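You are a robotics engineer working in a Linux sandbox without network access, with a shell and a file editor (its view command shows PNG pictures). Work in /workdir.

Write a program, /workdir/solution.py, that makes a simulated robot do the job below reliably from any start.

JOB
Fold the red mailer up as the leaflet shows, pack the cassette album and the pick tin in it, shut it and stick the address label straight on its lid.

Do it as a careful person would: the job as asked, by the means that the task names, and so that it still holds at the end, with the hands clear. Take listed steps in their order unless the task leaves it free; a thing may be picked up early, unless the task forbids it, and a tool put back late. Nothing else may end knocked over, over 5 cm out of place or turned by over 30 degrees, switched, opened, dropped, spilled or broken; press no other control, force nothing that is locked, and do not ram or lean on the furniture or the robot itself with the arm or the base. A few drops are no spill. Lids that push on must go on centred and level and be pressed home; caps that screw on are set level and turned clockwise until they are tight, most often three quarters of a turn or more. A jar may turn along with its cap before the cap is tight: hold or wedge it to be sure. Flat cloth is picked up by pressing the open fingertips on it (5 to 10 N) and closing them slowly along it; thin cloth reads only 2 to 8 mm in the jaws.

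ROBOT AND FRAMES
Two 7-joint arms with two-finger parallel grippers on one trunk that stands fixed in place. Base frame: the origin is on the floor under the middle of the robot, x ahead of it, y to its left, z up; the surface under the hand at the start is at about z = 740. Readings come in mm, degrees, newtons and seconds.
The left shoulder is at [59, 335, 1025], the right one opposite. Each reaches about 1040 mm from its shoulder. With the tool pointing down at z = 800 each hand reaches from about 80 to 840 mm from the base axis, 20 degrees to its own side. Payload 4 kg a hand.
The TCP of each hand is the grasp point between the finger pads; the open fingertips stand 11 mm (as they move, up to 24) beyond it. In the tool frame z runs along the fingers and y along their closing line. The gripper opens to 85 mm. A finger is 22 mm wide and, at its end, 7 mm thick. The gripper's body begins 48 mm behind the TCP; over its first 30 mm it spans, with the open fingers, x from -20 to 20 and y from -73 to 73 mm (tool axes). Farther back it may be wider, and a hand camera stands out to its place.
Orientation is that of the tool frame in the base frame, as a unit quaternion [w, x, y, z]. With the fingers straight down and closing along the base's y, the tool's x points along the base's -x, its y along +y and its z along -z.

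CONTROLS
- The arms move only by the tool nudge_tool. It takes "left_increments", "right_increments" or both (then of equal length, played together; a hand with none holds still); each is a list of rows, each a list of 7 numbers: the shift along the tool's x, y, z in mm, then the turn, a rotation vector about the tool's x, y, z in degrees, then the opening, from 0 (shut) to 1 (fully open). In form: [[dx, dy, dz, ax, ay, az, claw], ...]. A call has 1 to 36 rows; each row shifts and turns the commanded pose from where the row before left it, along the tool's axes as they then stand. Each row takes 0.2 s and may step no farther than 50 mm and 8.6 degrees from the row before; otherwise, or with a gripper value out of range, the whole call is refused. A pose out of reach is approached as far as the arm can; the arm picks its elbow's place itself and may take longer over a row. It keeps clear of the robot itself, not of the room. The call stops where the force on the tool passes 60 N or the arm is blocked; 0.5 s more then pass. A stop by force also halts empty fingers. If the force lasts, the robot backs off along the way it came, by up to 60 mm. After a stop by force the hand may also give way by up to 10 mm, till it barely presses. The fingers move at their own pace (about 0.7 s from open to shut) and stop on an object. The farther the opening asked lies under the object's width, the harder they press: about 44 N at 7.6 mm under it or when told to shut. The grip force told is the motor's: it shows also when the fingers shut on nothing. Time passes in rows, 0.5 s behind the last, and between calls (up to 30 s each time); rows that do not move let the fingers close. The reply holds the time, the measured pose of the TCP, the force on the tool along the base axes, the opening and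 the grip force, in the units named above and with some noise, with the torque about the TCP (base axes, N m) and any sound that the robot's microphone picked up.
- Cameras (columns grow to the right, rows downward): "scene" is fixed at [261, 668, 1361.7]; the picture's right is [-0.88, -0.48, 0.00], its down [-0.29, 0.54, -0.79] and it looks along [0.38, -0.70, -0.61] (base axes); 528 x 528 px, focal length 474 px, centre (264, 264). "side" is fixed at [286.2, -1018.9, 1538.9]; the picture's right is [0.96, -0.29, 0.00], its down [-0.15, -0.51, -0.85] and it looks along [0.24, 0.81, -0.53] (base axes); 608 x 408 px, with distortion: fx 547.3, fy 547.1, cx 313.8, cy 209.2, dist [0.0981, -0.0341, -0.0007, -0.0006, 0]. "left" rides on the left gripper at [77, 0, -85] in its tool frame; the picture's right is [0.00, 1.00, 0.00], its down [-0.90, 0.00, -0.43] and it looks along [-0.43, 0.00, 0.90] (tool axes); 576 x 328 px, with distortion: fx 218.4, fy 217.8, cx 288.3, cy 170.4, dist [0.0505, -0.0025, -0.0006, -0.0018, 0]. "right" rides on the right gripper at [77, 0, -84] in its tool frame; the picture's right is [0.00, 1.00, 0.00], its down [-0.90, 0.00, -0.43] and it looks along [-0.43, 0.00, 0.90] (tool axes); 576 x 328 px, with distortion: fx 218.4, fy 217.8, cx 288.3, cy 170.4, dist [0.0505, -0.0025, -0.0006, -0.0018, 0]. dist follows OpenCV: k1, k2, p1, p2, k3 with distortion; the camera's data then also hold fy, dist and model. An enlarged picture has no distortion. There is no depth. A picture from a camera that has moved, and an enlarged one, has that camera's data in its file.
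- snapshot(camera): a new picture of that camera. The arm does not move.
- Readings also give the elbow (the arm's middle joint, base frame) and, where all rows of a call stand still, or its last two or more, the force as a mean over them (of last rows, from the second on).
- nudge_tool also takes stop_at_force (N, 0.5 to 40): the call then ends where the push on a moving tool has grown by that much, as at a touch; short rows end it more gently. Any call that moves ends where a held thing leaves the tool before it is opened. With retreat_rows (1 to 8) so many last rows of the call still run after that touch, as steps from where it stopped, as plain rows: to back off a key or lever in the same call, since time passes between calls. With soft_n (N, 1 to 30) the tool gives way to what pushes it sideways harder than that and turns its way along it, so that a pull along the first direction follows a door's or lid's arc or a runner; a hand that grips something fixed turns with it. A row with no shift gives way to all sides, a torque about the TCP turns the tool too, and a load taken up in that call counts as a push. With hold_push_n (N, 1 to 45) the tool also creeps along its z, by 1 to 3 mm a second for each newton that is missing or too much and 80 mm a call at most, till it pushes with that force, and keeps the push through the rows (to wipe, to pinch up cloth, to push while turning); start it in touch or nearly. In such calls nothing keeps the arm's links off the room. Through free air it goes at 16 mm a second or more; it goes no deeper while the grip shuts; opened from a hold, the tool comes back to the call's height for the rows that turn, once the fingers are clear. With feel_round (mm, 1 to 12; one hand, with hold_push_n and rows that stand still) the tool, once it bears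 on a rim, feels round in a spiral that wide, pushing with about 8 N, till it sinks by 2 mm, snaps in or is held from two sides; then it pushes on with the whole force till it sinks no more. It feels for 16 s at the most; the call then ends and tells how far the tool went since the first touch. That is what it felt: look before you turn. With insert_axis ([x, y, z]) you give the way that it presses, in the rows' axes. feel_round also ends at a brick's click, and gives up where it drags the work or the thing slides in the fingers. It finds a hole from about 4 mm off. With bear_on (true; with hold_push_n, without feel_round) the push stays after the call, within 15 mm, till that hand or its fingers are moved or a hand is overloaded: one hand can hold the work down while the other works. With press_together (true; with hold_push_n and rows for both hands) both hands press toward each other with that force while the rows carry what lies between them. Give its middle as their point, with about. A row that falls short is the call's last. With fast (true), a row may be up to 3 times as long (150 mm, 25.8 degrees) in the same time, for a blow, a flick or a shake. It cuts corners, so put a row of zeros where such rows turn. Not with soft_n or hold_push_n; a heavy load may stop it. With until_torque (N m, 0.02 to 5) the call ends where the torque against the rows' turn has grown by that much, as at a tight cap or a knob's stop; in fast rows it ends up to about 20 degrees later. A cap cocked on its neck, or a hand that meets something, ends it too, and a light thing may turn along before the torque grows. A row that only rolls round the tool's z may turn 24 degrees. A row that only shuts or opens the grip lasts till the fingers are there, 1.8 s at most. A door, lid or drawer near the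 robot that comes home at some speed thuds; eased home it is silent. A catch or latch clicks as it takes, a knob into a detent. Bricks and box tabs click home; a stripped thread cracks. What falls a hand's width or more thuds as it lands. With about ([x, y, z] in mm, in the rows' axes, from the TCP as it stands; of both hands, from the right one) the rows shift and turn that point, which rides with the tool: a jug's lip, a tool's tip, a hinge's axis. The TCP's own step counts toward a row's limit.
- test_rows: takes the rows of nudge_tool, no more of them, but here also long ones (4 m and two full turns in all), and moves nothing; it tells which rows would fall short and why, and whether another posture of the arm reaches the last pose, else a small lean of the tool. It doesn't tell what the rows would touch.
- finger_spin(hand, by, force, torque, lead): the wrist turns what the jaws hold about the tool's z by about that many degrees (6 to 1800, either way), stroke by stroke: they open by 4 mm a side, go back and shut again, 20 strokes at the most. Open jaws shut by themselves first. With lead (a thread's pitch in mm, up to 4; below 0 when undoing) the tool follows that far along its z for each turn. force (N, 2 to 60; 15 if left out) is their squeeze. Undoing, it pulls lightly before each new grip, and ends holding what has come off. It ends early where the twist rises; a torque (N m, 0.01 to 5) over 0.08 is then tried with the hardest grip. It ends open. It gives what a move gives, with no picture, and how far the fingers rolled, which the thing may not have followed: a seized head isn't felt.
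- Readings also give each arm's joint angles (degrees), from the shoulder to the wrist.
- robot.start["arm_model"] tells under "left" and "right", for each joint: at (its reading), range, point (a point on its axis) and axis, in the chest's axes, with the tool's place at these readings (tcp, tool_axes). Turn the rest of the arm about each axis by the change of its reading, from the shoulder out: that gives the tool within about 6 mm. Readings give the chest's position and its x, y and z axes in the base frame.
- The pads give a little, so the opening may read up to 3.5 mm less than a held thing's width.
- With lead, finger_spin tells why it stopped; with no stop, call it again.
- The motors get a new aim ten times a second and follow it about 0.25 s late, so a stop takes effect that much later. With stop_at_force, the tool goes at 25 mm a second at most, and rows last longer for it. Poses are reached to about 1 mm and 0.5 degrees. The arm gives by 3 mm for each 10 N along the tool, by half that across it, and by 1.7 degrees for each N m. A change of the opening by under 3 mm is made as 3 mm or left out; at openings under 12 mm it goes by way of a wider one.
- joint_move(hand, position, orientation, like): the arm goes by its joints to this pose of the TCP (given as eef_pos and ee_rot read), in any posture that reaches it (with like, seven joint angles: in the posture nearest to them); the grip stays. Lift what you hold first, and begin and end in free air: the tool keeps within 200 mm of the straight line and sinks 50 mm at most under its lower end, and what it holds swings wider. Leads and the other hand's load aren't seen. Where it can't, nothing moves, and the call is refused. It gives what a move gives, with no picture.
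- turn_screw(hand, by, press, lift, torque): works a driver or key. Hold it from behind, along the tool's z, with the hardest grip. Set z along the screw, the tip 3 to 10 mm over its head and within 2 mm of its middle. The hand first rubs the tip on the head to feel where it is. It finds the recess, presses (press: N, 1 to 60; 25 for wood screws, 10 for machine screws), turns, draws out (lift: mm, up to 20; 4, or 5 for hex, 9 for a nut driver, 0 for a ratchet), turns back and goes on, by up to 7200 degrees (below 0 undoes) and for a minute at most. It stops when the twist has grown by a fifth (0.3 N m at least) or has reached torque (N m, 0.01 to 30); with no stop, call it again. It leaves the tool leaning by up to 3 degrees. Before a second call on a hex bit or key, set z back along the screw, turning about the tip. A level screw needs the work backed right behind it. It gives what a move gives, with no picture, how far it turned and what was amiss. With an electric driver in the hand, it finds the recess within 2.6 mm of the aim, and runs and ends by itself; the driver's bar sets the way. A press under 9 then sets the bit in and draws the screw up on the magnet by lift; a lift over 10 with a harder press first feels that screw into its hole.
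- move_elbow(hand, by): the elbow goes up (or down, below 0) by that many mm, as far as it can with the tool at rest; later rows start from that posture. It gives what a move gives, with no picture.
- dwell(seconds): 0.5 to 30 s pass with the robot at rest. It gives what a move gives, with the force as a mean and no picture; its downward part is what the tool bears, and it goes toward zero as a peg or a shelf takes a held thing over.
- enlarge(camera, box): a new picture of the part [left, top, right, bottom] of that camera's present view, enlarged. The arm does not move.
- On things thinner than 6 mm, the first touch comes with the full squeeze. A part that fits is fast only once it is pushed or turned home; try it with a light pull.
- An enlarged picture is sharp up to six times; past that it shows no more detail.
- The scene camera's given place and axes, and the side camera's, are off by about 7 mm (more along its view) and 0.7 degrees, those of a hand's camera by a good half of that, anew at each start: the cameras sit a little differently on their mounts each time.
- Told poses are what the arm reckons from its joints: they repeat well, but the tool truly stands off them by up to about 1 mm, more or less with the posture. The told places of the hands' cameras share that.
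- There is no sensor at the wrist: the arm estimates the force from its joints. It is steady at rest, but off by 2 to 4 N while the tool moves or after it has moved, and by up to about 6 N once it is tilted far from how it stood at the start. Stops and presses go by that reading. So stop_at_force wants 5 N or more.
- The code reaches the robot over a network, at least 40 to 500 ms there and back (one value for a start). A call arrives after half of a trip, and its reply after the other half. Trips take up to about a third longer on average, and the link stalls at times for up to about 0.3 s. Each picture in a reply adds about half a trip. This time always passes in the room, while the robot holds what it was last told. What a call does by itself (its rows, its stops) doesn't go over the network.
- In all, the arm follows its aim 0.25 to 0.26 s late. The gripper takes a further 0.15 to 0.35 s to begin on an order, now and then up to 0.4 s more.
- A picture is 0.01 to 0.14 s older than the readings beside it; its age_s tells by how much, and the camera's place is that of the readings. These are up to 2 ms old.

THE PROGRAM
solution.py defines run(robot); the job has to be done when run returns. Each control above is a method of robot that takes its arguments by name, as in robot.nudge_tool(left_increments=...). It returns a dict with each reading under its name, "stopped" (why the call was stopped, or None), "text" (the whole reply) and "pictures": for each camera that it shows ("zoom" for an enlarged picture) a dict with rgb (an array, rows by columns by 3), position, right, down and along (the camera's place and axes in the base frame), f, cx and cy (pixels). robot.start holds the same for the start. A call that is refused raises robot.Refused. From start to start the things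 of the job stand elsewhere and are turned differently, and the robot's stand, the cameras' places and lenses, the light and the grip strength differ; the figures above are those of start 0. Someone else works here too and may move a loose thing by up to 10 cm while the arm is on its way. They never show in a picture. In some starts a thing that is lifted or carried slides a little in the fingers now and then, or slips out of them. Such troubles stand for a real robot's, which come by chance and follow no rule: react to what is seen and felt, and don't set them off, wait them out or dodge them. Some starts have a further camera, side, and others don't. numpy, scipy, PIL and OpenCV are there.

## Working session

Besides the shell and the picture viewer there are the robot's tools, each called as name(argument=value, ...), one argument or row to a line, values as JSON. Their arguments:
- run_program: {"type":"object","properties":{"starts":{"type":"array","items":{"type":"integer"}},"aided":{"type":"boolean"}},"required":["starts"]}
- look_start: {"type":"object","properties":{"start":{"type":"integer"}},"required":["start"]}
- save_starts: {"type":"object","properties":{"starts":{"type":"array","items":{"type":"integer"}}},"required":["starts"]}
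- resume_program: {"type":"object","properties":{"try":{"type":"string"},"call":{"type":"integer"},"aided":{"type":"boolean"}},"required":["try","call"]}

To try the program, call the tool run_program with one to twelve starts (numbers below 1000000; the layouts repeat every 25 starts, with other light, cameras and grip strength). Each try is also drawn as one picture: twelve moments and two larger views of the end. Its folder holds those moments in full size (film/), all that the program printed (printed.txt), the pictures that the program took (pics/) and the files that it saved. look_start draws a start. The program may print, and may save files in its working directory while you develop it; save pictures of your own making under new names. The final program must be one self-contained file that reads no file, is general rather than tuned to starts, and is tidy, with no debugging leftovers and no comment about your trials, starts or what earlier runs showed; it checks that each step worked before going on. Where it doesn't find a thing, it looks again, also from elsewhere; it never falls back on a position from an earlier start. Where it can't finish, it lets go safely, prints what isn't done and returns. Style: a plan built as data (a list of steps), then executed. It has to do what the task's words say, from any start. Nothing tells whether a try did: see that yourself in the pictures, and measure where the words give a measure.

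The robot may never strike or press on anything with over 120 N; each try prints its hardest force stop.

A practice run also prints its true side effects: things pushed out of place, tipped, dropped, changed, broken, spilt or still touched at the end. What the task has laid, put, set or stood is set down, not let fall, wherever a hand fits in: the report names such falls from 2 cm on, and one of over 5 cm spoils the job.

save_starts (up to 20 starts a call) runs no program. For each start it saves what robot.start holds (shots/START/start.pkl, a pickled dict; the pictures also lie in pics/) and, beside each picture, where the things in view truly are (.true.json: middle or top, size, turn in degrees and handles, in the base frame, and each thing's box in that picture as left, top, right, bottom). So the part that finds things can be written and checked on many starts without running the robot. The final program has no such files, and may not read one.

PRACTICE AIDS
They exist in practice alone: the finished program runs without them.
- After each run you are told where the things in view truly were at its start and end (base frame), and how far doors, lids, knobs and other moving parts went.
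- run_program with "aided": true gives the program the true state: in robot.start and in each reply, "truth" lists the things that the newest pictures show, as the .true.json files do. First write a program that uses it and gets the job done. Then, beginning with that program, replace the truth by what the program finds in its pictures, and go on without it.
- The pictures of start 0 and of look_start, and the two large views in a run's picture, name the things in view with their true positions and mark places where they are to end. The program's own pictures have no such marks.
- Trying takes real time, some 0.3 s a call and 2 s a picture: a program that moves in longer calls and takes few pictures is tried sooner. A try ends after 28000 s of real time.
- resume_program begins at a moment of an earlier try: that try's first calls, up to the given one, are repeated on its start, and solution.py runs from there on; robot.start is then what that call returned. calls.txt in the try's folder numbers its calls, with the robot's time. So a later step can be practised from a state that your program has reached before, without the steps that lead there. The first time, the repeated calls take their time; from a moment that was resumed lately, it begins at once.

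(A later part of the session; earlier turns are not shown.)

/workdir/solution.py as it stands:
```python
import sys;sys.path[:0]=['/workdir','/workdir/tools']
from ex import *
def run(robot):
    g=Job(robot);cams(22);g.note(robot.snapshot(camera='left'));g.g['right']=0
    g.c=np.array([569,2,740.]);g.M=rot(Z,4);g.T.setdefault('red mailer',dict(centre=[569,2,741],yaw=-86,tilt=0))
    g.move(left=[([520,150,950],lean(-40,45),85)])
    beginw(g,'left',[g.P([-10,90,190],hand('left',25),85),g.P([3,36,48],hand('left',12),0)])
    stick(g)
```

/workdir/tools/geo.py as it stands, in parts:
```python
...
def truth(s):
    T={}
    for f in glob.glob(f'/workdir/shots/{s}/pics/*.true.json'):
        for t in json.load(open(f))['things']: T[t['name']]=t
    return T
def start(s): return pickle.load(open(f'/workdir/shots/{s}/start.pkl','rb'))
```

View /workdir/view/maps.png

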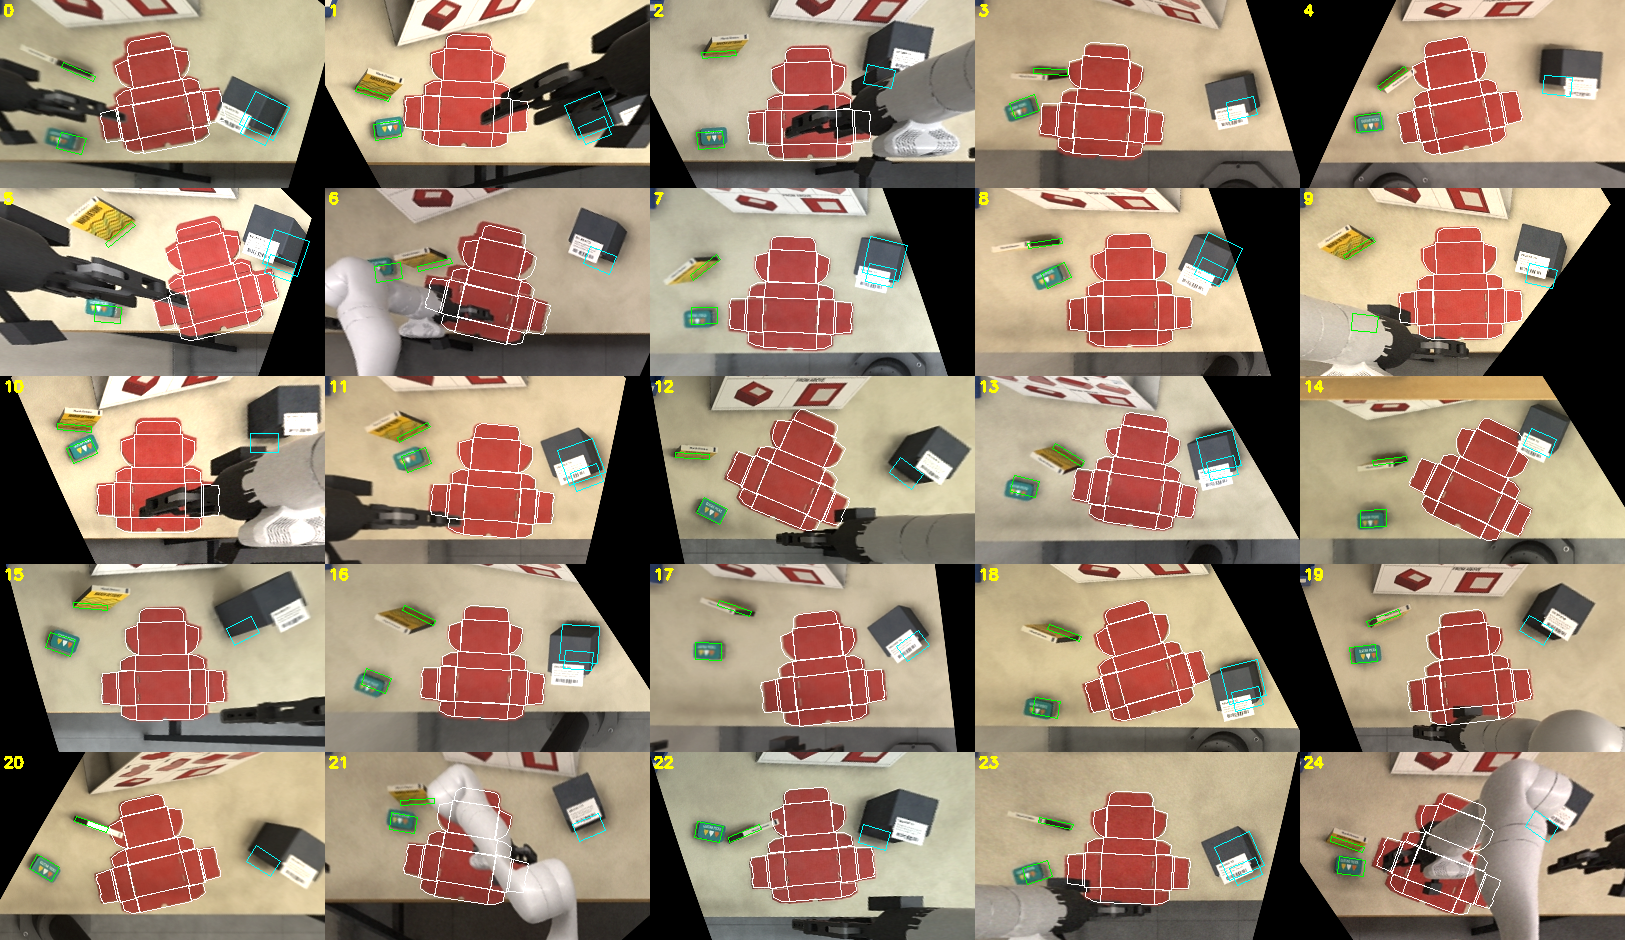

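```bash
cd /workdir; for r in 024 025 026 027 028 029; do echo "## $r"; head -3 runs/${r}_*/calls.txt | cut -c1-150; tail -n +3 runs/${r}_*/solution.py | cut -c1-220; cut -c1-170 runs/${r}_*/printed.txt; done; ls runs/065*/ runs/065*/pics; tail -5 runs/065*/calls.txt | cut -c1-200
```

```text
## 024
1 2.7 s nudge_tool
2 4.6 s nudge_tool
3 6.4 s nudge_tool
def run(robot):
    g=Job(robot);cams(22);g.note(robot.snapshot(camera='left'));g.look()
    RL=hand('left',35);h='right';u=-8
    g.go(h,[([u,-100,110],hand(h),40),([u,-125,100],hand(h,38),40)])
    pin(g,'left',(10,25),RL,14);g.st('pin','left');g.look()
    B=[roll(h,o,rd,u,out,gp,r=34) for o,rd,out,gp in((54,85,38,44),(65,90,38,44),(75,92,38,None),(84,95,38,None),(87,105,32,None),(88,120,24,None),(88,135,16,None),(89,150,9,None),(89,165,3,None),(90,175,0,None))]
    for p in B: print(p[0],round(p[2],1),end='; ')
    print()
    for i in (slice(0,2),slice(2,4),slice(4,5),slice(5,6),slice(6,7),slice(7,8),slice(8,9)):
        g.go(h,B[i],mm=5,deg=3);g.st('B%d'%(i.stop-1),h)
    g.note(robot.snapshot(camera='left'))
    R=hand(h)
    g.go(h,[([u,-82,12],R,18)],mm=3);g.st('deep',h);print(g.r['right_finger_gap'],g.r['right_finger_force'])
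    g.go(h,[([u,-85.2,12],R,6)]*4);g.st('pinch',h);print(g.r['right_finger_gap'],g.r['right_finger_force'],[l for l in g.r['text'].split('\n') if not l.startswith(('left','right','chest'))])
    g.note(robot.snapshot(camera='left'))
    g.go(h,[([u,-85.2,12],R,30)]*4);g.st('open',h)
    g.go(h,[([u,-85.2,100],R,30)]);g.st('out',h)
    g.note(robot.snapshot(camera='left'));g.st('end')
249 pin box[510, -3, 741] 1 0 | BW=70 FW=70 RFE=86 RIW=60 RLW=1 ROW=54 RWT=28 | l[10.3 25.1  3.7] F[-2.7  6.6 22.7] e11  
[  -8.  -110.5   59.4] 44; [ -8.  -94.8  55.9] 44; [ -8.  -82.7  51.8] 43.8; [ -8.  -74.2  44.4] 47.7; [ -8.  -71.9  38.7] 45.8; [ -8.  -72.4  32.8] 40.4; [ -8.  -74.6  2
252 B1 box[510, -3, 741] 1 0 | BW=70 FW=70 RBE=84 RFE=86 RIW=64 RLW=1 ROW=63 RWT=29 | r[ -8.5 -94.5  56.4] F[-0.5 -1.2  1. ] e1  
254 B3 box[510, -3, 741] 1 0 | BW=70 FW=70 RBE=86 RFE=86 RIW=66 RLW=1 ROW=82 RWT=30 | r[ -8.5 -74.8  45.3] F[-2.  -3.   4.5] e1  
256 B4 box[510, -3, 741] 1 0 | BW=70 FW=70 RBE=88 RFE=88 RIW=72 ROW=85 RWT=34 | r[ -8.5 -72.1  39.4] F[-1.8 -2.6  1.5] e1  
258 B5 box[510, -3, 741] 1 0 | BW=70 FW=70 RBE=89 RFE=89 RIW=81 ROW=88 RWT=37 | r[ -8.1 -72.   33.9] F[-1.  -1.4  1.9] e1  
[260.7] stopped stop=stopped in row 3 (right hand): the held thing left the tool; the commanded pose is now the measured one
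    l [519.6  36.1 764.5] err [ 0.3  0.  11.6] ang 0.6 F [1.  3.  3.9] gap 0.0 q [-23  76 -69 100  62  34 118]
    r [503.2 -83.8 791.5] err [-0.2  0.3  0.9] ang 0.1 F [-0.3  1.1  1.5] gap 34.9 q [-17  66 -69  99  61  52 111]
    TEXT ['stopped in row 3 (right hand): the held thing left the tool; the commanded pose is now the measured one']
261 B6 box[510, -3, 741] 1 0 | BW=70 FW=70 RBE=89 RFE=89 RIW=95 ROW=88 RWT=36 | r[ -8.2 -74.3  29.1] F[-0.3  1.1  1.5] e0 stopped in row 3 (right hand): the held thing le
262 B7 box[511, -3, 741] 1 0 | BW=70 FW=70 RBE=89 RFE=89 RIW=104 ROW=89 RWT=33 | r[ -8.1 -75.9  28.9] F[-3.2 -1.2  9.1] e5  
263 B8 box[511, -3, 741] 1 0 | BW=71 FW=71 RBE=89 RFE=89 RIW=108 ROW=89 RWT=32 | r[ -8.  -76.2  29.3] F[-3.6  2.1 14.4] e9  
266 deep box[511, -3, 741] 1 0 | BW=71 FW=71 RBE=89 RFE=89 RIW=109 ROW=89 RWT=32 | r[ -7.9 -76.6  29.5] F[-6.1 -1.5 31.9] e18  
28.8 24.7
267 pinch box[511, -3, 741] 1 0 | BW=72 FW=72 RBE=89 RFE=89 RIW=110 ROW=89 RWT=32 | r[ -7.9 -76.8  29.3] F[-5.2  4.1 29.9] e18  
28.8 24.4 ['time_s: 267.4']
270 open box[510, -4, 741] 1 0 | BW=73 FW=73 RBE=89 RFE=89 RIW=109 ROW=89 RWT=33 | r[ -6.7 -76.1  23.6] F[-0.9  7.3 17.6] e14  
271 out box[510, -10, 741] 1 0 | BW=73 FW=73 LOW=1 RBE=84 RFE=86 RIW=65 RLW=1 RWT=28 | r[ -7.4 -84.7 100.2] F[ 0.4 -0.3 -1.3] e1  
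271 end box[510, -10, 741] 1 0 | BW=73 FW=73 LOW=1 RBE=84 RFE=86 RIW=65 RLW=1 RWT=28 |  
## 025
1 2.7 s nudge_tool
2 4.6 s nudge_tool
3 6.4 s nudge_tool
def run(robot):
    g=Job(robot);cams(22);g.look()
    RR=hand('right',0,25)
    def wall(a): return poke(RR,'FW',(-54-35,-30),FW=a)
    def see(tag):
        g.note(robot.snapshot(camera='right'));print(g.r['time_s'],tag,g.T['red mailer front wall']['now'],'red mailer front wall' in g.fresh)
    def cyc(top,hold):
        g.go('right',[wall(a) for a in range(60,top+1,10)],mm=12);g.st('top','right')
        for i in range(hold//30): g.note(robot.dwell(seconds=30))
        g.st('held','right')
        g.go('right',[wall(a) for a in range(130,49,-20)]);see('off %d %d'%(top,hold))
    see('now');g.note(robot.dwell(seconds=30));see('30 s later')
    g.go('right',[([-110,-30,70],RR),wall(50)])
    cyc(150,0);cyc(150,30);cyc(150,120)
    g.note(robot.dwell(seconds=30));see('30 s later')
    cyc(170,30)
    R=hand('right',30,0)
    g.go('right',[([-110,-50,80],RR),([-30,-50,80],R),([-30,-50,40],R)])
    for a in(85,80,75,70,60):
        p,n=face('FW',(-94,-50),FW=a);p=p+3*n
        g.go('right',[touch(R,p,-n)],R,mm=4);see('rev %d'%a)
        g.go('right',[[-30,-50,40]],R,mm=6);see('   free')
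148.6 now 83.8 True
179.8 30 s later 83.8 True
184 top box[516, -1, 741] 4 0 | BW=75 FW=142 L=1 LFE=-13 LLW=6 RFE=-13 | r[-29.  -29.9  24.8] F[-9.4 -3.4  8.9] e5  
184 held box[516, -1, 741] 4 0 | BW=75 FW=142 L=1 LFE=-13 LLW=6 RFE=-13 | r[-29.  -29.9  24.8] F[-9.4 -3.4  8.9] e5  
186.3 off 150 0 84.2 True
190 top box[516, -1, 741] 4 0 | BW=75 FW=143 L=1 LFE=-16 LLW=6 RFE=-16 | r[-28.2 -30.2  24.4] F[-9.6 -4.3  9.5] e5  
220 held box[516, -1, 741] 4 0 | BW=75 FW=145 L=1 LFE=-25 LLW=6 RFE=-25 | r[-26.7 -30.1  23.1] F[-6.6 -3.   7.1] e3  
222.2 off 150 30 86.6 True
226 top box[516, -1, 741] 4 0 | BW=75 FW=144 L=1 LFE=-20 LLW=6 RFE=-20 | r[-27.5 -29.6  23.9] F[-7.5 -2.5  6.5] e4  
349 held box[517, -1, 741] 5 0 | BW=75 FW=145 L=1 LFE=-24 LLW=6 RFE=-24 | r[-25.9 -29.7  23.4] F[-5.2 -1.6  5.2] e3  
350.6 off 150 120 86.6 True
381.9 30 s later 86.6 True
386 top box[519, 0, 741] 6 0 | BW=75 FW=147 L=1 LFE=-28 LLW=6 RFE=-28 | r[-22.8 -29.2  21.4] F[-13.4  -5.4  19.7] e10  
417 held box[519, 0, 741] 6 0 | BW=75 FW=148 L=1 LFE=-34 LLW=6 RFE=-34 | r[-21.9 -29.   20.5] F[-10.8  -4.2  17.4] e9  
418.4 off 170 30 88.5 True
423.5 rev 85 77.5 True
425.4    free 77.5 True
427.7 rev 80 73.5 True
429.8    free 73.5 True
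432.2 rev 75 70.4 True
434.4    free 71.2 True
437.0 rev 70 65.2 True
439.3    free 71.2 True
442.4 rev 60 55.9 True
445.0    free 71.2 True
## 026
1 2.7 s nudge_tool
2 4.6 s nudge_tool
3 6.4 s nudge_tool
def run(robot):
    g=Job(robot);cams(22);g.note(robot.snapshot(camera='left'));g.look()
    h='right';u=-8
    RL=hand('left',35)
    g.go('left',[[5,25,40],[0,70,110]],RL)
    RS=rot(Y,-4)@hand('left',58,0,90);gp=70
    tp=np.array([55.5-gp/2+2,68,3+11*np.sin(np.radians(58))+2.4])
    out=-RS[:,2]
    path=[(tp+out*90+[8,0,10],RS,85),(tp+[8,0,10],RS,85),(tp+[0,0,10],RS,gp),(tp+[0,0,-8],RS,gp)]
    begin(g,'left',path)
    g.go('left',path[:1]*3);g.go('left',path[1:3],mm=12);g.go('left',path[3:],mm=4);g.st('pin','left');g.look()
    RR=hand('right',0,25)
    wall=lambda a:poke(RR,'FW',(-54-35,-30),FW=a)
    g.go(h,[([-40,-85,110],hand(h),0),([-100,-40,90],RR),wall(55)])
    g.go(h,[wall(a) for a in(70,80,90,94)],mm=5);g.st('fw',h)
    g.go(h,[wall(55),([-100,-40,90],RR),([-40,-100,120],hand(h,20),44),([u,-125,100],hand(h,38),44)]);g.st('fw',h)
    B=[roll(h,o,rd,u,out,gp,r=34) for o,rd,out,gp in((54,85,38,44),(65,90,38,44),(75,92,38,None),(84,95,38,None),(87,105,32,None),(88,120,24,None),(88,135,16,None),(89,150,9,None),(89,165,3,None),(90,175,0,None))]
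    for i in (slice(0,4),slice(4,6),slice(6,7),slice(7,8),slice(8,9)):
        g.go(h,B[i],mm=5,deg=3);g.st('B%d'%(i.stop-1),h)
    g.note(robot.snapshot(camera='left'))
    R=hand(h)
    g.go(h,[([u,-82,12],R,18)],mm=3);g.st('deep',h);print(g.r['right_finger_gap'],g.r['right_finger_force'])
    g.go(h,[([u,-85.2,12],R,6)]*4);g.st('pinch',h);print(g.r['right_finger_gap'],g.r['right_finger_force'],[l for l in g.r['text'].split('\n') if not l.startswith(('left','right','chest'))])
    g.note(robot.snapshot(camera='left'));g.zoom('scene',g.c+[0,0,40],160)
    g.go(h,[([u,-85.2,12],R,30)]*4);g.st('open',h)
    g.go(h,[([u,-85.2,100],R,30)]);g.st('out',h)
    g.note(robot.snapshot(camera='left'));g.st('end')
   posture left 26 [-10, 54, -1, 103, 110, -62, -22] [-11, 54, -2, 103, 110, -62, -22]
290 pin box[519, -2, 741] -3 0 | BW=59 FW=73 LBE=-3 LFE=-2 RFE=86 RIW=64 ROW=50 RWT=28 | l[22.6 67.6 13.6] F[-1.   2.7 15.2] e7  
295 fw box[525, 0, 741] 1 0 | BW=58 FW=82 LBE=-5 LFE=-8 LLW=4 RFE=86 RIW=64 ROW=50 | r[-62.8 -31.   37.7] F[-2.  -1.2 -0.9] e1  
299 fw box[525, 0, 741] 1 0 | BW=58 FW=76 LBE=-4 LFE=-4 RFE=86 RIW=64 ROW=50 RWT=28 | r[  -8.9 -125.   100.3] F[-1.  -0.3  1.4] e1  
304 B3 box[525, 0, 741] 1 0 | BW=58 FW=76 LBE=-3 LFE=-4 RBE=84 RFE=87 RIW=69 ROW=81 RWT=29 | r[ -8.3 -74.4  44.2] F[-1.1 -2.7  3.6] e0  
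306 B5 box[525, 0, 741] 1 0 | BW=58 FW=76 LBE=-4 LFE=-4 RBE=91 RFE=90 RIW=88 ROW=90 RWT=25 | r[ -8.8 -71.4  36.6] F[-1.6 -2.   7.3] e4  
307 B6 box[525, 0, 741] 1 0 | BW=59 FW=75 LBE=-5 LFE=-4 RBE=89 RFE=89 RIW=100 ROW=88 RWT=24 | r[ -8.4 -72.9  34.4] F[-1.8 -2.1 10.2] e6  
309 B7 box[525, 0, 741] 1 0 | BW=60 FW=75 LBE=-7 LFE=-4 RBE=90 RFE=89 RIW=106 ROW=89 RWT=24 | r[ -8.  -73.3  32.9] F[-0.6  0.7 12.6] e9  
310 B8 box[525, 0, 741] 1 0 | BW=61 FW=75 LBE=-7 LFE=-4 RBE=90 RFE=90 RIW=108 ROW=90 RWT=24 | r[ -8.1 -73.8  33.1] F[-1.8  1.9 18.2] e14  
312 deep box[525, 0, 741] 1 0 | BW=61 FW=75 LBE=-8 LFE=-4 RBE=90 RFE=90 RIW=109 ROW=90 RWT=25 | r[ -7.9 -74.3  32.6] F[-5.9 -2.3 31.7] e21  
31.5 20.8
314 pinch box[525, 0, 741] 1 0 | BW=61 FW=75 LBE=-8 LFE=-4 RBE=90 RFE=90 RIW=108 ROW=90 RWT=26 | r[ -7.8 -74.3  32.6] F[-4.6  3.2 30.6] e22  
31.5 20.6 ['time_s: 313.6']
317 open box[525, 0, 741] 1 0 | BW=62 FW=75 LBE=-9 LFE=-4 RBE=90 RFE=90 RIW=107 ROW=90 RWT=26 | r[ -7.1 -72.5  29.9] F[-1.9  9.4 26.7] e21  
318 out box[524, -6, 741] 0 0 | BW=62 LBE=-4 LFE=-3 RBE=84 RFE=86 RIW=65 ROW=54 RWT=28 | r[ -8.3 -85.4  84.9] F[-0.1  0.4 -1.4] e0 stopped in row 3 (right hand): the held
318 end box[524, -6, 741] 0 0 | BW=62 LBE=-4 LFE=-3 RBE=84 RFE=86 RIW=65 ROW=54 RWT=28 | stopped in row 3 (right hand): the held thing left the tool; the commanded pose i
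## 027
1 2.7 s nudge_tool
2 4.6 s nudge_tool
3 6.4 s nudge_tool
def run(robot):
    g=Job(robot);cams(22);g.note(robot.snapshot(camera='left'));g.look()
    h='right';u=-8
    RL=hand('left',35)
    g.go('left',[[5,25,40],[0,70,110]],RL)
    RS=rot(Y,-4)@hand('left',58,0,90);gp=44
    tp=np.array([55.5-gp/2+2,68,3+11*np.sin(np.radians(58))+1.5])
    path=[(tp+[20,100,50],RS,70),(tp+[20,85,8],RS,70),(tp+[20,0,8],RS,70),(tp+[0,0,8],RS,gp),(tp+[0,0,-9],RS,gp)]
    begin(g,'left',path)
    g.go('left',path[:1]*3);g.go('left',path[1:4],mm=12);g.st('in','left');g.look();g.go('left',path[3:],mm=4);g.st('pin','left');g.look()
    RR=hand('right',0,25)
    wall=lambda a:poke(RR,'FW',(-54-35,-30),FW=a)
    g.go(h,[([-40,-85,110],hand(h),0),([-100,-40,90],RR),wall(55)])
    g.go(h,[wall(a) for a in(70,80,90,94)],mm=5);g.st('fw',h)
    g.go(h,[wall(55),([-100,-40,90],RR),([-40,-100,120],hand(h,20),44),([u,-125,100],hand(h,38),44)]);g.st('fw',h)
    B=[roll(h,o,rd,u,out,gp,r=34) for o,rd,out,gp in((54,85,38,44),(65,90,38,44),(75,92,38,None),(84,95,38,None),(87,105,32,None),(88,120,24,None),(88,135,16,None),(89,150,9,None),(89,165,3,None),(90,175,0,None))]
    for i in (slice(0,4),slice(4,6),slice(6,7),slice(7,8),slice(8,9)):
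        g.go(h,B[i],mm=5,deg=3);g.st('B%d'%(i.stop-1),h)
    g.note(robot.snapshot(camera='left'))
    R=hand(h)
    g.go(h,[([u,-82,12],R,18)],mm=3);g.st('deep',h);print(g.r['right_finger_gap'],g.r['right_finger_force'])
    g.go(h,[([u,-85.2,12],R,6)]*4);g.st('pinch',h);print(g.r['right_finger_gap'],g.r['right_finger_force'],[l for l in g.r['text'].split('\n') if not l.startswith(('left','right','chest'))])
    g.note(robot.snapshot(camera='left'));g.zoom('scene',g.c+[0,0,40],160)
    g.go(h,[([u,-85.2,12],R,30)]*4);g.st('open',h)
    g.go(h,[([u,-85.2,100],R,30)]);g.st('out',h)
    g.note(robot.snapshot(camera='left'));g.st('end')
   posture left 27 [-49, 88, -76, 94, 31, 42, 79] [-48, 87, -75, 94, 30, 41, 80]
284 in box[503, -14, 741] 5 0 | BW=74 LLW=4 RBE=84 RFE=86 RIW=64 RLW=1 RWT=28 | l[35.5 68.6 21.5] F[1.9 1.1 0.6] e1  
287 pin box[497, -17, 741] 9 0 | BW=74 LLW=4 RBE=84 RFE=86 RIW=64 RLW=1 RWT=28 | l[36.2 68.8 13. ] F[-0.4  2.6 17. ] e8  
292 fw box[497, -17, 741] 9 0 | BW=74 FW=92 LLW=4 RFE=88 RIW=64 ROW=54 | r[-63.  -31.3  38.2] F[-1.8 -1.5  0.1] e2  
297 fw box[497, -17, 741] 9 0 | BW=74 LLW=4 RFE=86 RIW=64 RLW=1 ROW=54 RWT=28 | r[  -8.6 -124.9  100.5] F[-0.8  0.1  0. ] e1  
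302 B3 box[497, -17, 741] 9 0 | BW=74 LLW=4 RBE=87 RFE=88 RIW=67 ROW=83 RWT=29 | r[ -8.3 -74.2  44.4] F[ 0.9 -2.4  1.5] e0  
304 B5 box[497, -17, 741] 9 0 | BW=74 FW=84 LLW=4 RBE=90 RFE=89 RIW=83 ROW=89 RWT=36 | r[ -8.6 -72.2  32.6] F[ 0.7 -1.6  1.7] e1  
306 B6 box[497, -17, 741] 9 0 | BW=74 FW=84 LLW=4 RBE=94 RFE=90 RIW=94 ROW=90 RWT=40 | r[ -8.4 -74.4  28.2] F[-1.7 -1.9  2.5] e0  
307 B7 box[497, -17, 741] 9 0 | BW=74 FW=84 LLW=4 RBE=91 RFE=90 RIW=104 ROW=90 RWT=40 | r[ -8.3 -76.9  26.4] F[-0.7 -2.8  6. ] e3  
309 B8 box[497, -17, 741] 9 0 | BW=74 FW=84 LLW=4 RBE=89 RFE=89 RIW=110 ROW=89 RWT=39 | r[ -8.2 -78.5  25. ] F[-0.9 -0.3  7.4] e5  
310 deep box[497, -17, 741] 9 0 | BW=75 FW=84 LLW=4 RBE=89 RFE=89 RIW=111 ROW=89 RWT=41 | r[ -8.2 -79.2  24.2] F[-4.  -3.8 23.1] e12  
23.9 13.1
312 pinch box[497, -17, 741] 9 0 | BW=76 FW=84 LLW=4 RBE=89 RFE=89 RIW=115 ROW=90 RWT=44 | r[ -8.1 -80.8  22.2] F[-3.9  0.  18.4] e11  
20.8 22.3 ['time_s: 312.1']
316 open box[497, -18, 741] 9 0 | BW=78 FW=84 LLW=4 RBE=89 RFE=89 RIW=112 ROW=89 RWT=46 | r[ -8.5 -82.   13.9] F[-1.2  2.3  2.5] e4  
317 out box[498, -18, 741] 9 0 | BW=76 LLW=4 RFE=86 RIW=67 RLW=1 ROW=54 RWT=28 | r[ -8.3 -84.3 100.3] F[ 0.8  1.6 -0.4] e1  
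317 end box[498, -18, 741] 9 0 | BW=76 LLW=4 RFE=86 RIW=67 RLW=1 ROW=54 RWT=28 |  
## 028
1 2.7 s nudge_tool
2 4.6 s nudge_tool
3 6.4 s nudge_tool
def run(robot):
    g=Job(robot);cams(22);g.note(robot.snapshot(camera='left'));g.look()
    h='right';u=-8
    RS=hand('left',62,0,90)
    p,R=g.pose('left');g.move(left=[(p+[0,0,4],R)])
    tp=np.array([54,72,3+11*np.sin(np.radians(62))])
    g.go('left',[(tp+[0,0,4],RS,44)],mm=8)
    g.go('left',[(tp+[0,0,4],RS,a) for a in(35,25,15,8,0,0,0)]);g.st('in','left')
    g.go('left',[(tp+[0,0,-6],RS,0)],mm=4);g.st('pin','left');g.look()
    RR=hand('right',0,25)
    wall=lambda a:poke(RR,'FW',(-54-35,-30),FW=a)
    g.go(h,[([-40,-85,110],hand(h),0),([-100,-40,90],RR),wall(55)])
    g.go(h,[wall(a) for a in(70,80,90,94)],mm=5);g.st('fw',h)
    g.go(h,[wall(55),([-100,-40,90],RR),([-40,-100,120],hand(h,20),44),([u,-125,100],hand(h,38),44)]);g.st('fw',h)
    B=[roll(h,o,rd,u,out,gp,r=34) for o,rd,out,gp in((54,85,38,44),(65,90,38,44),(75,92,38,None),(84,95,38,None),(87,105,32,None),(88,120,24,None),(88,135,16,None),(89,150,9,None),(89,165,3,None),(90,175,0,None))]
    for i in (slice(0,4),slice(4,6),slice(6,7),slice(7,8),slice(8,9)):
        g.go(h,B[i],mm=5,deg=3);g.st('B%d'%(i.stop-1),h)
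    g.note(robot.snapshot(camera='left'))
    R=hand(h)
    g.go(h,[([u,-82,12],R,18)],mm=3);g.st('deep',h);print(g.r['right_finger_gap'],g.r['right_finger_force'])
    g.go(h,[([u,-85.2,12],R,6)]*4);g.st('pinch',h);print(g.r['right_finger_gap'],g.r['right_finger_force'],[l for l in g.r['text'].split('\n') if not l.startswith(('left','right','chest'))])
    g.note(robot.snapshot(camera='left'));g.zoom('scene',g.c+[0,0,40],160)
    g.go(h,[([u,-85.2,12],R,30)]*4);g.st('open',h)
    g.go(h,[([u,-85.2,100],R,30)]);g.st('out',h)
    g.note(robot.snapshot(camera='left'));g.st('end')
323 in box[503, -17, 741] 11 0 | BW=85 LBE=1 LLW=4 RFE=86 RIW=67 RLW=1 ROW=53 RWT=28 | l[56.1 72.5 12.4] F[1.6 1.2 2.1] e0 stopped in row 4 (left hand): the held thing le
325 pin box[500, -16, 742] 9 0 | BW=90 LLW=4 RFE=86 RIW=67 RLW=1 ROW=53 RWT=28 | l[55.5 72.2 12.4] F[ 0.9  3.8 12.9] e6  
331 fw box[500, -17, 742] 9 1 | BW=91 FW=92 LLW=4 RFE=88 RIW=67 ROW=53 | r[-62.9 -31.1  37.5] F[-2.5 -1.9 -1.4] e1  
335 fw box[499, -17, 742] 9 0 | BW=90 LLW=4 RFE=86 RIW=67 RLW=1 ROW=53 RWT=28 | r[  -8.4 -124.9   99.9] F[-0.8 -0.8  1.3] e1  
340 B3 box[499, -16, 742] 9 0 | BW=90 LLW=4 RBE=89 RFE=88 RIW=69 RLW=1 ROW=83 RWT=28 | r[ -8.2 -74.2  43.9] F[ 0.3 -2.8  3.3] e1  
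342 B5 box[499, -16, 742] 9 0 | BW=90 LLW=4 RBE=89 RFE=89 RIW=84 RLW=1 ROW=89 RWT=36 | r[ -8.3 -72.2  32.7] F[ 0.  -1.1  1.6] e0  
343 B6 box[499, -16, 742] 9 0 | BW=90 LLW=4 RBE=89 RFE=89 RIW=96 RLW=1 ROW=89 RWT=38 | r[ -7.8 -74.5  27.9] F[-0.6 -2.3  1.9] e0  
346 B7 box[499, -16, 741] 9 0 | BW=90 LLW=4 RBE=90 RFE=89 RIW=106 RLW=1 ROW=89 RWT=43 | r[ -7.9 -77.2  23.9] F[ 0.6 -3.6  3.2] e0  
347 B8 box[499, -16, 741] 9 0 | BW=90 LLW=4 RBE=90 RFE=89 RIW=117 RLW=1 ROW=89 RWT=45 | r[ -8.  -81.3  20.6] F[ 1.1 -2.1  2.1] e0  
349 deep box[499, -16, 741] 9 0 | BW=90 LLW=4 RBE=90 RFE=89 RIW=118 RLW=1 ROW=90 RWT=48 | r[ -8.6 -81.6  12.1] F[ 1.2 -0.4  2.9] e1  
18.9 1.1
351 pinch box[499, -16, 742] 9 0 | BW=90 LLW=4 RBE=90 RFE=90 RIW=122 RLW=1 ROW=90 RWT=58 | r[ -8.1 -86.   10.9] F[ 1.2 -2.2 -1.2] e1  
9.2 12.1 ['time_s: 350.7']
354 open box[499, -17, 742] 9 0 | BW=90 LLW=4 RBE=89 RFE=89 RIW=114 RLW=1 ROW=89 RWT=48 | r[ -8.  -84.2  12.1] F[ 0.6  1.1 -1. ] e1  
355 out box[499, -17, 742] 9 0 | BW=90 LLW=4 RFE=86 RIW=71 RLW=1 ROW=54 RWT=30 | r[ -7.9 -85.5 100.4] F[-0.3  0.3 -0.7] e0  
355 end box[499, -17, 742] 9 0 | BW=90 LLW=4 RFE=86 RIW=71 RLW=1 ROW=54 RWT=30 |  
## 029
1 2.7 s nudge_tool
2 4.6 s nudge_tool
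3 6.4 s nudge_tool
def txt(g): print('   ',g.r['right_finger_gap'],g.r['right_finger_force'],[l for l in g.r['text'].split('\n') if not l.startswith(('left','right','chest','time'))])
def run(robot):
    g=Job(robot);cams(22);g.note(robot.snapshot(camera='left'));g.look()
    h='right';u=-8;R=hand(h)
    g.go(h,[([u,-85.2,24],R,19)],mm=4);g.st('up',h)
    g.go(h,[([u,-85.2,24],R,4)]*4);g.st('pinch',h);txt(g)
    for z in (20,16,12,8):
        g.go(h,[([u,-85.2,z],R,4)],mm=2);g.st('down %d'%z,h);txt(g)
    g.note(robot.snapshot(camera='left'))
    g.go(h,[([u,-85.2,10],R,30)]*4);g.st('open',h);txt(g)
    g.go(h,[([u,-85.2,100],R,30)]);g.st('out',h)
    g.note(robot.snapshot(camera='left'));g.st('end')
351 up box[500, -17, 742] 9 0 | BW=90 LLW=4 RBE=90 RFE=89 RIW=120 RLW=1 ROW=90 RWT=45 | r[ -6.9 -85.   23.3] F[ 0.8  2.9 -3. ] e1  
353 pinch box[500, -17, 742] 9 0 | BW=90 LLW=4 RBE=90 RFE=90 RIW=122 RLW=1 ROW=91 RWT=56 | r[ -7.6 -86.3  23.3] F[ 0.4 -0.6 -0.9] e1  
    9.7 12.8 []
354 down 20 box[499, -17, 741] 9 0 | BW=90 LLW=4 RBE=90 RFE=90 RIW=120 RLW=1 ROW=90 RWT=59 | r[ -7.8 -86.5  23.1] F[-2.5 -3.9  6.3] e3  
    9.2 13.7 []
356 down 16 box[500, -17, 741] 9 0 | BW=90 LLW=4 RBE=90 RFE=90 RIW=120 RLW=1 ROW=90 RWT=60 | r[ -7.8 -86.5  22.9] F[-4.3 -5.3 14.1] e7  
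    9.2 14.2 []
357 down 12 box[500, -17, 741] 9 0 | BW=90 LLW=4 RBE=90 RFE=90 RIW=119 RLW=1 ROW=90 RWT=60 | r[ -7.1 -86.4  20.4] F[-2.3 -5.6 17.5] e9  
    9.2 15.4 []
358 down 8 box[500, -17, 741] 9 0 | BW=90 LLW=4 RBE=90 RFE=90 RIW=119 RLW=1 ROW=90 RWT=61 | r[ -6.5 -86.2  17.2] F[-2.3 -4.8 17.9] e9  
    9.2 14.7 []
360 open box[500, -17, 742] 9 0 | BW=90 LLW=4 RBE=89 RFE=89 RIW=113 RLW=1 ROW=89 RWT=50 | r[ -7.  -85.1   9.1] F[-0.2  0.8  0. ] e1  
    30.9 0.4 []
362 out box[500, -17, 742] 9 0 | BW=90 LLW=4 RFE=86 RIW=72 RLW=1 ROW=54 RWT=33 | r[ -7.5 -85.3  98.3] F[ 1.2 -0.5 -1.1] e2  
362 end box[499, -17, 742] 9 0 | BW=90 LLW=4 RFE=86 RIW=72 RLW=1 ROW=54 RWT=33 |  
runs/065_start22/:
calls.txt
film
film.png
pics
printed.txt
solution.py

runs/065_start22/pics:
309_right.json
309_right.png
310_left.json
310_left.png
315_left.json
315_left.png
317_left.json
317_left.png
319_left.json
319_left.png
322_left.json
322_left.png
324_left.json
324_left.png
327_left.json
327_left.png
329_left.json
329_left.png
331_left.json
331_left.png
333_left.json
333_left.png
335_left.json
335_left.png
337_left.json
337_left.png
275 787.1 s snapshot
276 791.5 s nudge_tool
277 791.8 s snapshot
278 793.7 s nudge_tool
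279 794.1 s snapshot
```

```bash
cd /workdir; python3 - <<'E'
from PIL import Image
import glob
fs=[]
for r,sl in(('037',slice(None)),('038',slice(None)),('047',slice(0,3)),('065',slice(3,14,5))):
    fs+=sorted(glob.glob(f'runs/{r}_*/pics/*.png'))[sl]
print(fs)
fs=[f for f in fs if 'scene' not in f][:9]
W=Image.new('RGB',(576*3,328*3))
for j,f in enumerate(fs):
    i=Image.open(f);i.thumbnail((576,328));W.paste(i,(j%3*576,j//3*328))
W.save('view/sheet.png')
E
python3 - <<'E'
import sys;sys.path[:0]=['/workdir','/workdir/tools']
import geo,numpy as np
for s in range(25):
    T=geo.truth(s);d=geo.start(s)
    f=lambda n:(np.array(T[n]['centre']).astype(int).tolist(),int(T[n]['yaw'])) if n in T else None
    print(s,list(d['pictures']),f('red mailer'),f('cassette album'),f('pick tin'),f('address label'),f('label feeder'),[n for n in T if not n.startswith(('red','cass','pick','addr','label','goal'))],d['chest position'])
print(d.keys());print({k:v for k,v in d['pictures']['left'].items() if k!='rgb'})
E
```

```text
['runs/037_start22/pics/148_left.png', 'runs/037_start22/pics/153_scene.png', 'runs/037_start22/pics/176_zoom.png', 'runs/038_start22/pics/179_scene.png', 'runs/038_start22/pics/185_left.png', 'runs/038_start22/pics/187_left.png', 'runs/038_start22/pics/190_scene.png', 'runs/038_start22/pics/202_scene.png', 'runs/047_start22/pics/204_scene.png', 'runs/047_start22/pics/205_scene.png', 'runs/047_start22/pics/215_scene.png', 'runs/065_start22/pics/317_left.png', 'runs/065_start22/pics/329_left.png']
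0 ['scene', 'right', 'left', 'side'] ([629, 0, 741], -79) ([771, 270, 774], -113) ([542, 293, 750], -105) ([583, -301, 816], -116) ([631, -324, 777], -116) [] [-0.0, -0.0, 1024.8]
1 ['scene', 'right', 'left', 'side'] ([635, 69, 741], -92) ([701, 368, 774], -107) ([584, 322, 750], -82) ([583, -342, 816], -68) ([632, -323, 777], -68) [] [0.0, -0.0, 1024.8]
2 ['scene', 'right', 'left', 'side'] ([594, 12, 741], -89) ([828, 301, 774], -86) ([553, 328, 750], -86) ([756, -213, 816], -101) None [] [-0.0, 0.0, 1024.8]
3 ['scene', 'right', 'left', 'side'] ([609, 116, 741], -94) ([772, 279, 774], -93) ([660, 362, 750], -70) ([655, -332, 816], -78) None [] [0.2, -0.0, 1024.8]
4 ['scene', 'right', 'left', 'side'] ([626, 10, 741], -79) ([750, 226, 774], -54) ([609, 302, 750], -83) ([727, -303, 816], -95) None [] [-0.1, 0.0, 1024.8]
5 ['scene', 'right', 'left', 'side'] ([637, -169, 741], -76) ([853, 137, 774], -51) ([598, 176, 750], -96) ([745, -376, 816], -109) ([795, -393, 777], -109) [] [0.1, 0.1, 1024.7]
6 ['scene', 'right', 'left', 'side'] ([622, 0, 741], -103) ([755, 170, 774], -77) ([731, 318, 750], -82) ([770, -359, 816], -112) None [] [-0.2, -0.0, 1024.6]
7 ['scene', 'right', 'left', 'side'] ([593, 71, 741], -92) ([747, 345, 774], -52) ([593, 347, 750], -89) ([722, -218, 816], -103) ([774, -230, 777], -103) [] [0.0, -0.1, 1024.6]
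8 ['scene', 'right', 'left', 'side'] ([601, 23, 741], -89) ([824, 297, 774], -81) ([722, 261, 750], -66) ([732, -233, 816], -115) ([780, -256, 777], -115) [] [0.0, 0.1, 1024.5]
9 ['scene', 'right', 'left', 'side'] ([621, 7, 741], -89) ([808, 332, 774], -58) ([569, 314, 750], -96) ([719, -250, 816], -104) None [] [0.0, 0.0, 1024.8]
10 ['scene', 'right', 'left', 'side'] ([604, 15, 741], -90) ([835, 283, 774], -95) ([761, 259, 750], -67) ([787, -325, 816], -90) None [] [0.0, 0.1, 1024.7]
11 ['scene', 'right', 'left', 'side'] ([592, -14, 741], -94) ([822, 237, 774], -63) ([733, 228, 750], -69) ([677, -316, 816], -70) ([727, -298, 777], -70) [] [-0.1, 0.2, 1025.0]
12 ['scene', 'right', 'left', 'side'] ([641, 78, 741], -113) ([746, 385, 774], -94) ([569, 324, 750], -118) ([690, -298, 816], -126) None [] [-0.2, 0.1, 1024.7]
13 ['scene', 'right', 'left', 'side'] ([627, 11, 741], -99) ([749, 223, 774], -122) ([649, 362, 750], -103) ([707, -270, 816], -77) ([759, -258, 777], -77) [] [0.0, 0.2, 1024.8]
14 ['scene', 'right', 'left', 'side'] ([613, -23, 741], -115) ([729, 234, 774], -83) ([545, 286, 750], -88) ([788, -247, 816], -114) None [] [0.0, -0.0, 1024.8]
15 ['scene', 'right', 'left', 'side'] ([606, 1, 741], -89) ([866, 232, 774], -95) ([745, 328, 750], -109) ([788, -256, 816], -63) None [] [0.0, 0.1, 1024.8]
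16 ['scene', 'right', 'left', 'side'] ([612, 17, 741], -93) ([836, 221, 774], -116) ([626, 358, 750], -111) ([693, -290, 816], -94) ([746, -294, 777], -94) [] [-0.2, 0.1, 1024.8]
17 ['scene', 'right', 'left', 'side'] ([595, -31, 741], -84) ([859, 250, 774], -110) ([722, 334, 750], -92) ([739, -320, 816], -54) None [] [0.0, 0.0, 1024.9]
18 ['scene', 'right', 'left', 'side'] ([626, -30, 741], -74) ([781, 236, 774], -110) ([542, 293, 750], -101) ([571, -350, 816], -76) ([623, -338, 777], -76) [] [-0.4, -0.2, 1024.9]
19 ['scene', 'right', 'left', 'side'] ([598, -20, 741], -84) ([828, 255, 774], -70) ([713, 318, 750], -84) ([789, -235, 816], -122) None [] [-0.0, -0.0, 1025.0]
20 ['scene', 'right', 'left', 'side'] ([607, 14, 741], -77) ([770, 229, 774], -109) ([631, 379, 750], -121) ([652, -322, 816], -123) None [] [-0.0, -0.1, 1024.9]
21 ['scene', 'right', 'left', 'side'] ([629, 70, 741], -99) ([842, 225, 774], -86) ([774, 271, 750], -100) ([759, -323, 816], -67) None [] [0.1, 0.0, 1024.8]
22 ['scene', 'right', 'left', 'side'] ([633, 1, 741], -85) ([741, 218, 774], -69) ([746, 333, 750], -102) ([728, -198, 816], -106) None [] [0.0, -0.2, 1024.7]
23 ['scene', 'right', 'left', 'side'] ([620, 30, 741], -92) ([773, 263, 774], -103) ([615, 322, 750], -72) ([619, -346, 816], -66) ([668, -325, 777], -66) [] [-0.1, -0.0, 1024.7]
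24 ['scene', 'right', 'left', 'side'] ([614, 78, 741], -111) ([706, 371, 774], -108) ([634, 357, 750], -98) ([763, -253, 816], -124) None [] [0.1, -0.0, 1024.7]
dict_keys(['stopped', 'text', 'time_s', 'left_eef_pos', 'left_ee_rot', 'left_ft_force', 'left_wrist_torque', 'left_finger_gap', 'left_finger_force', 'left_joint angles', 'left_elbow', 'right_eef_pos', 'right_ee_rot', 'right_ft_force', 'right_wrist_torque', 'right_finger_gap', 'right_finger_force', 'right_joint angles', 'right_elbow', 'chest position', 'chest axes', 'pictures', 'arm_model'])
{'position': array([ 463.9,  317.3, 1085.5]), 'right': array([-1.1e-03,  1.0e+00, -7.0e-04]), 'down': array([0.902 , 0.0013, 0.4318]), 'along': array([ 4.318e-01, -1.000e-04, -9.020e-01]), 'f': 218.4, 'cx': 288.3, 'cy': 170.4, 'fy': 217.8, 'dist': array([ 0.0505, -0.0025, -0.0006, -0.0018,  0.    ]), 'model': 'radial', 'age_s': 0.089}
```

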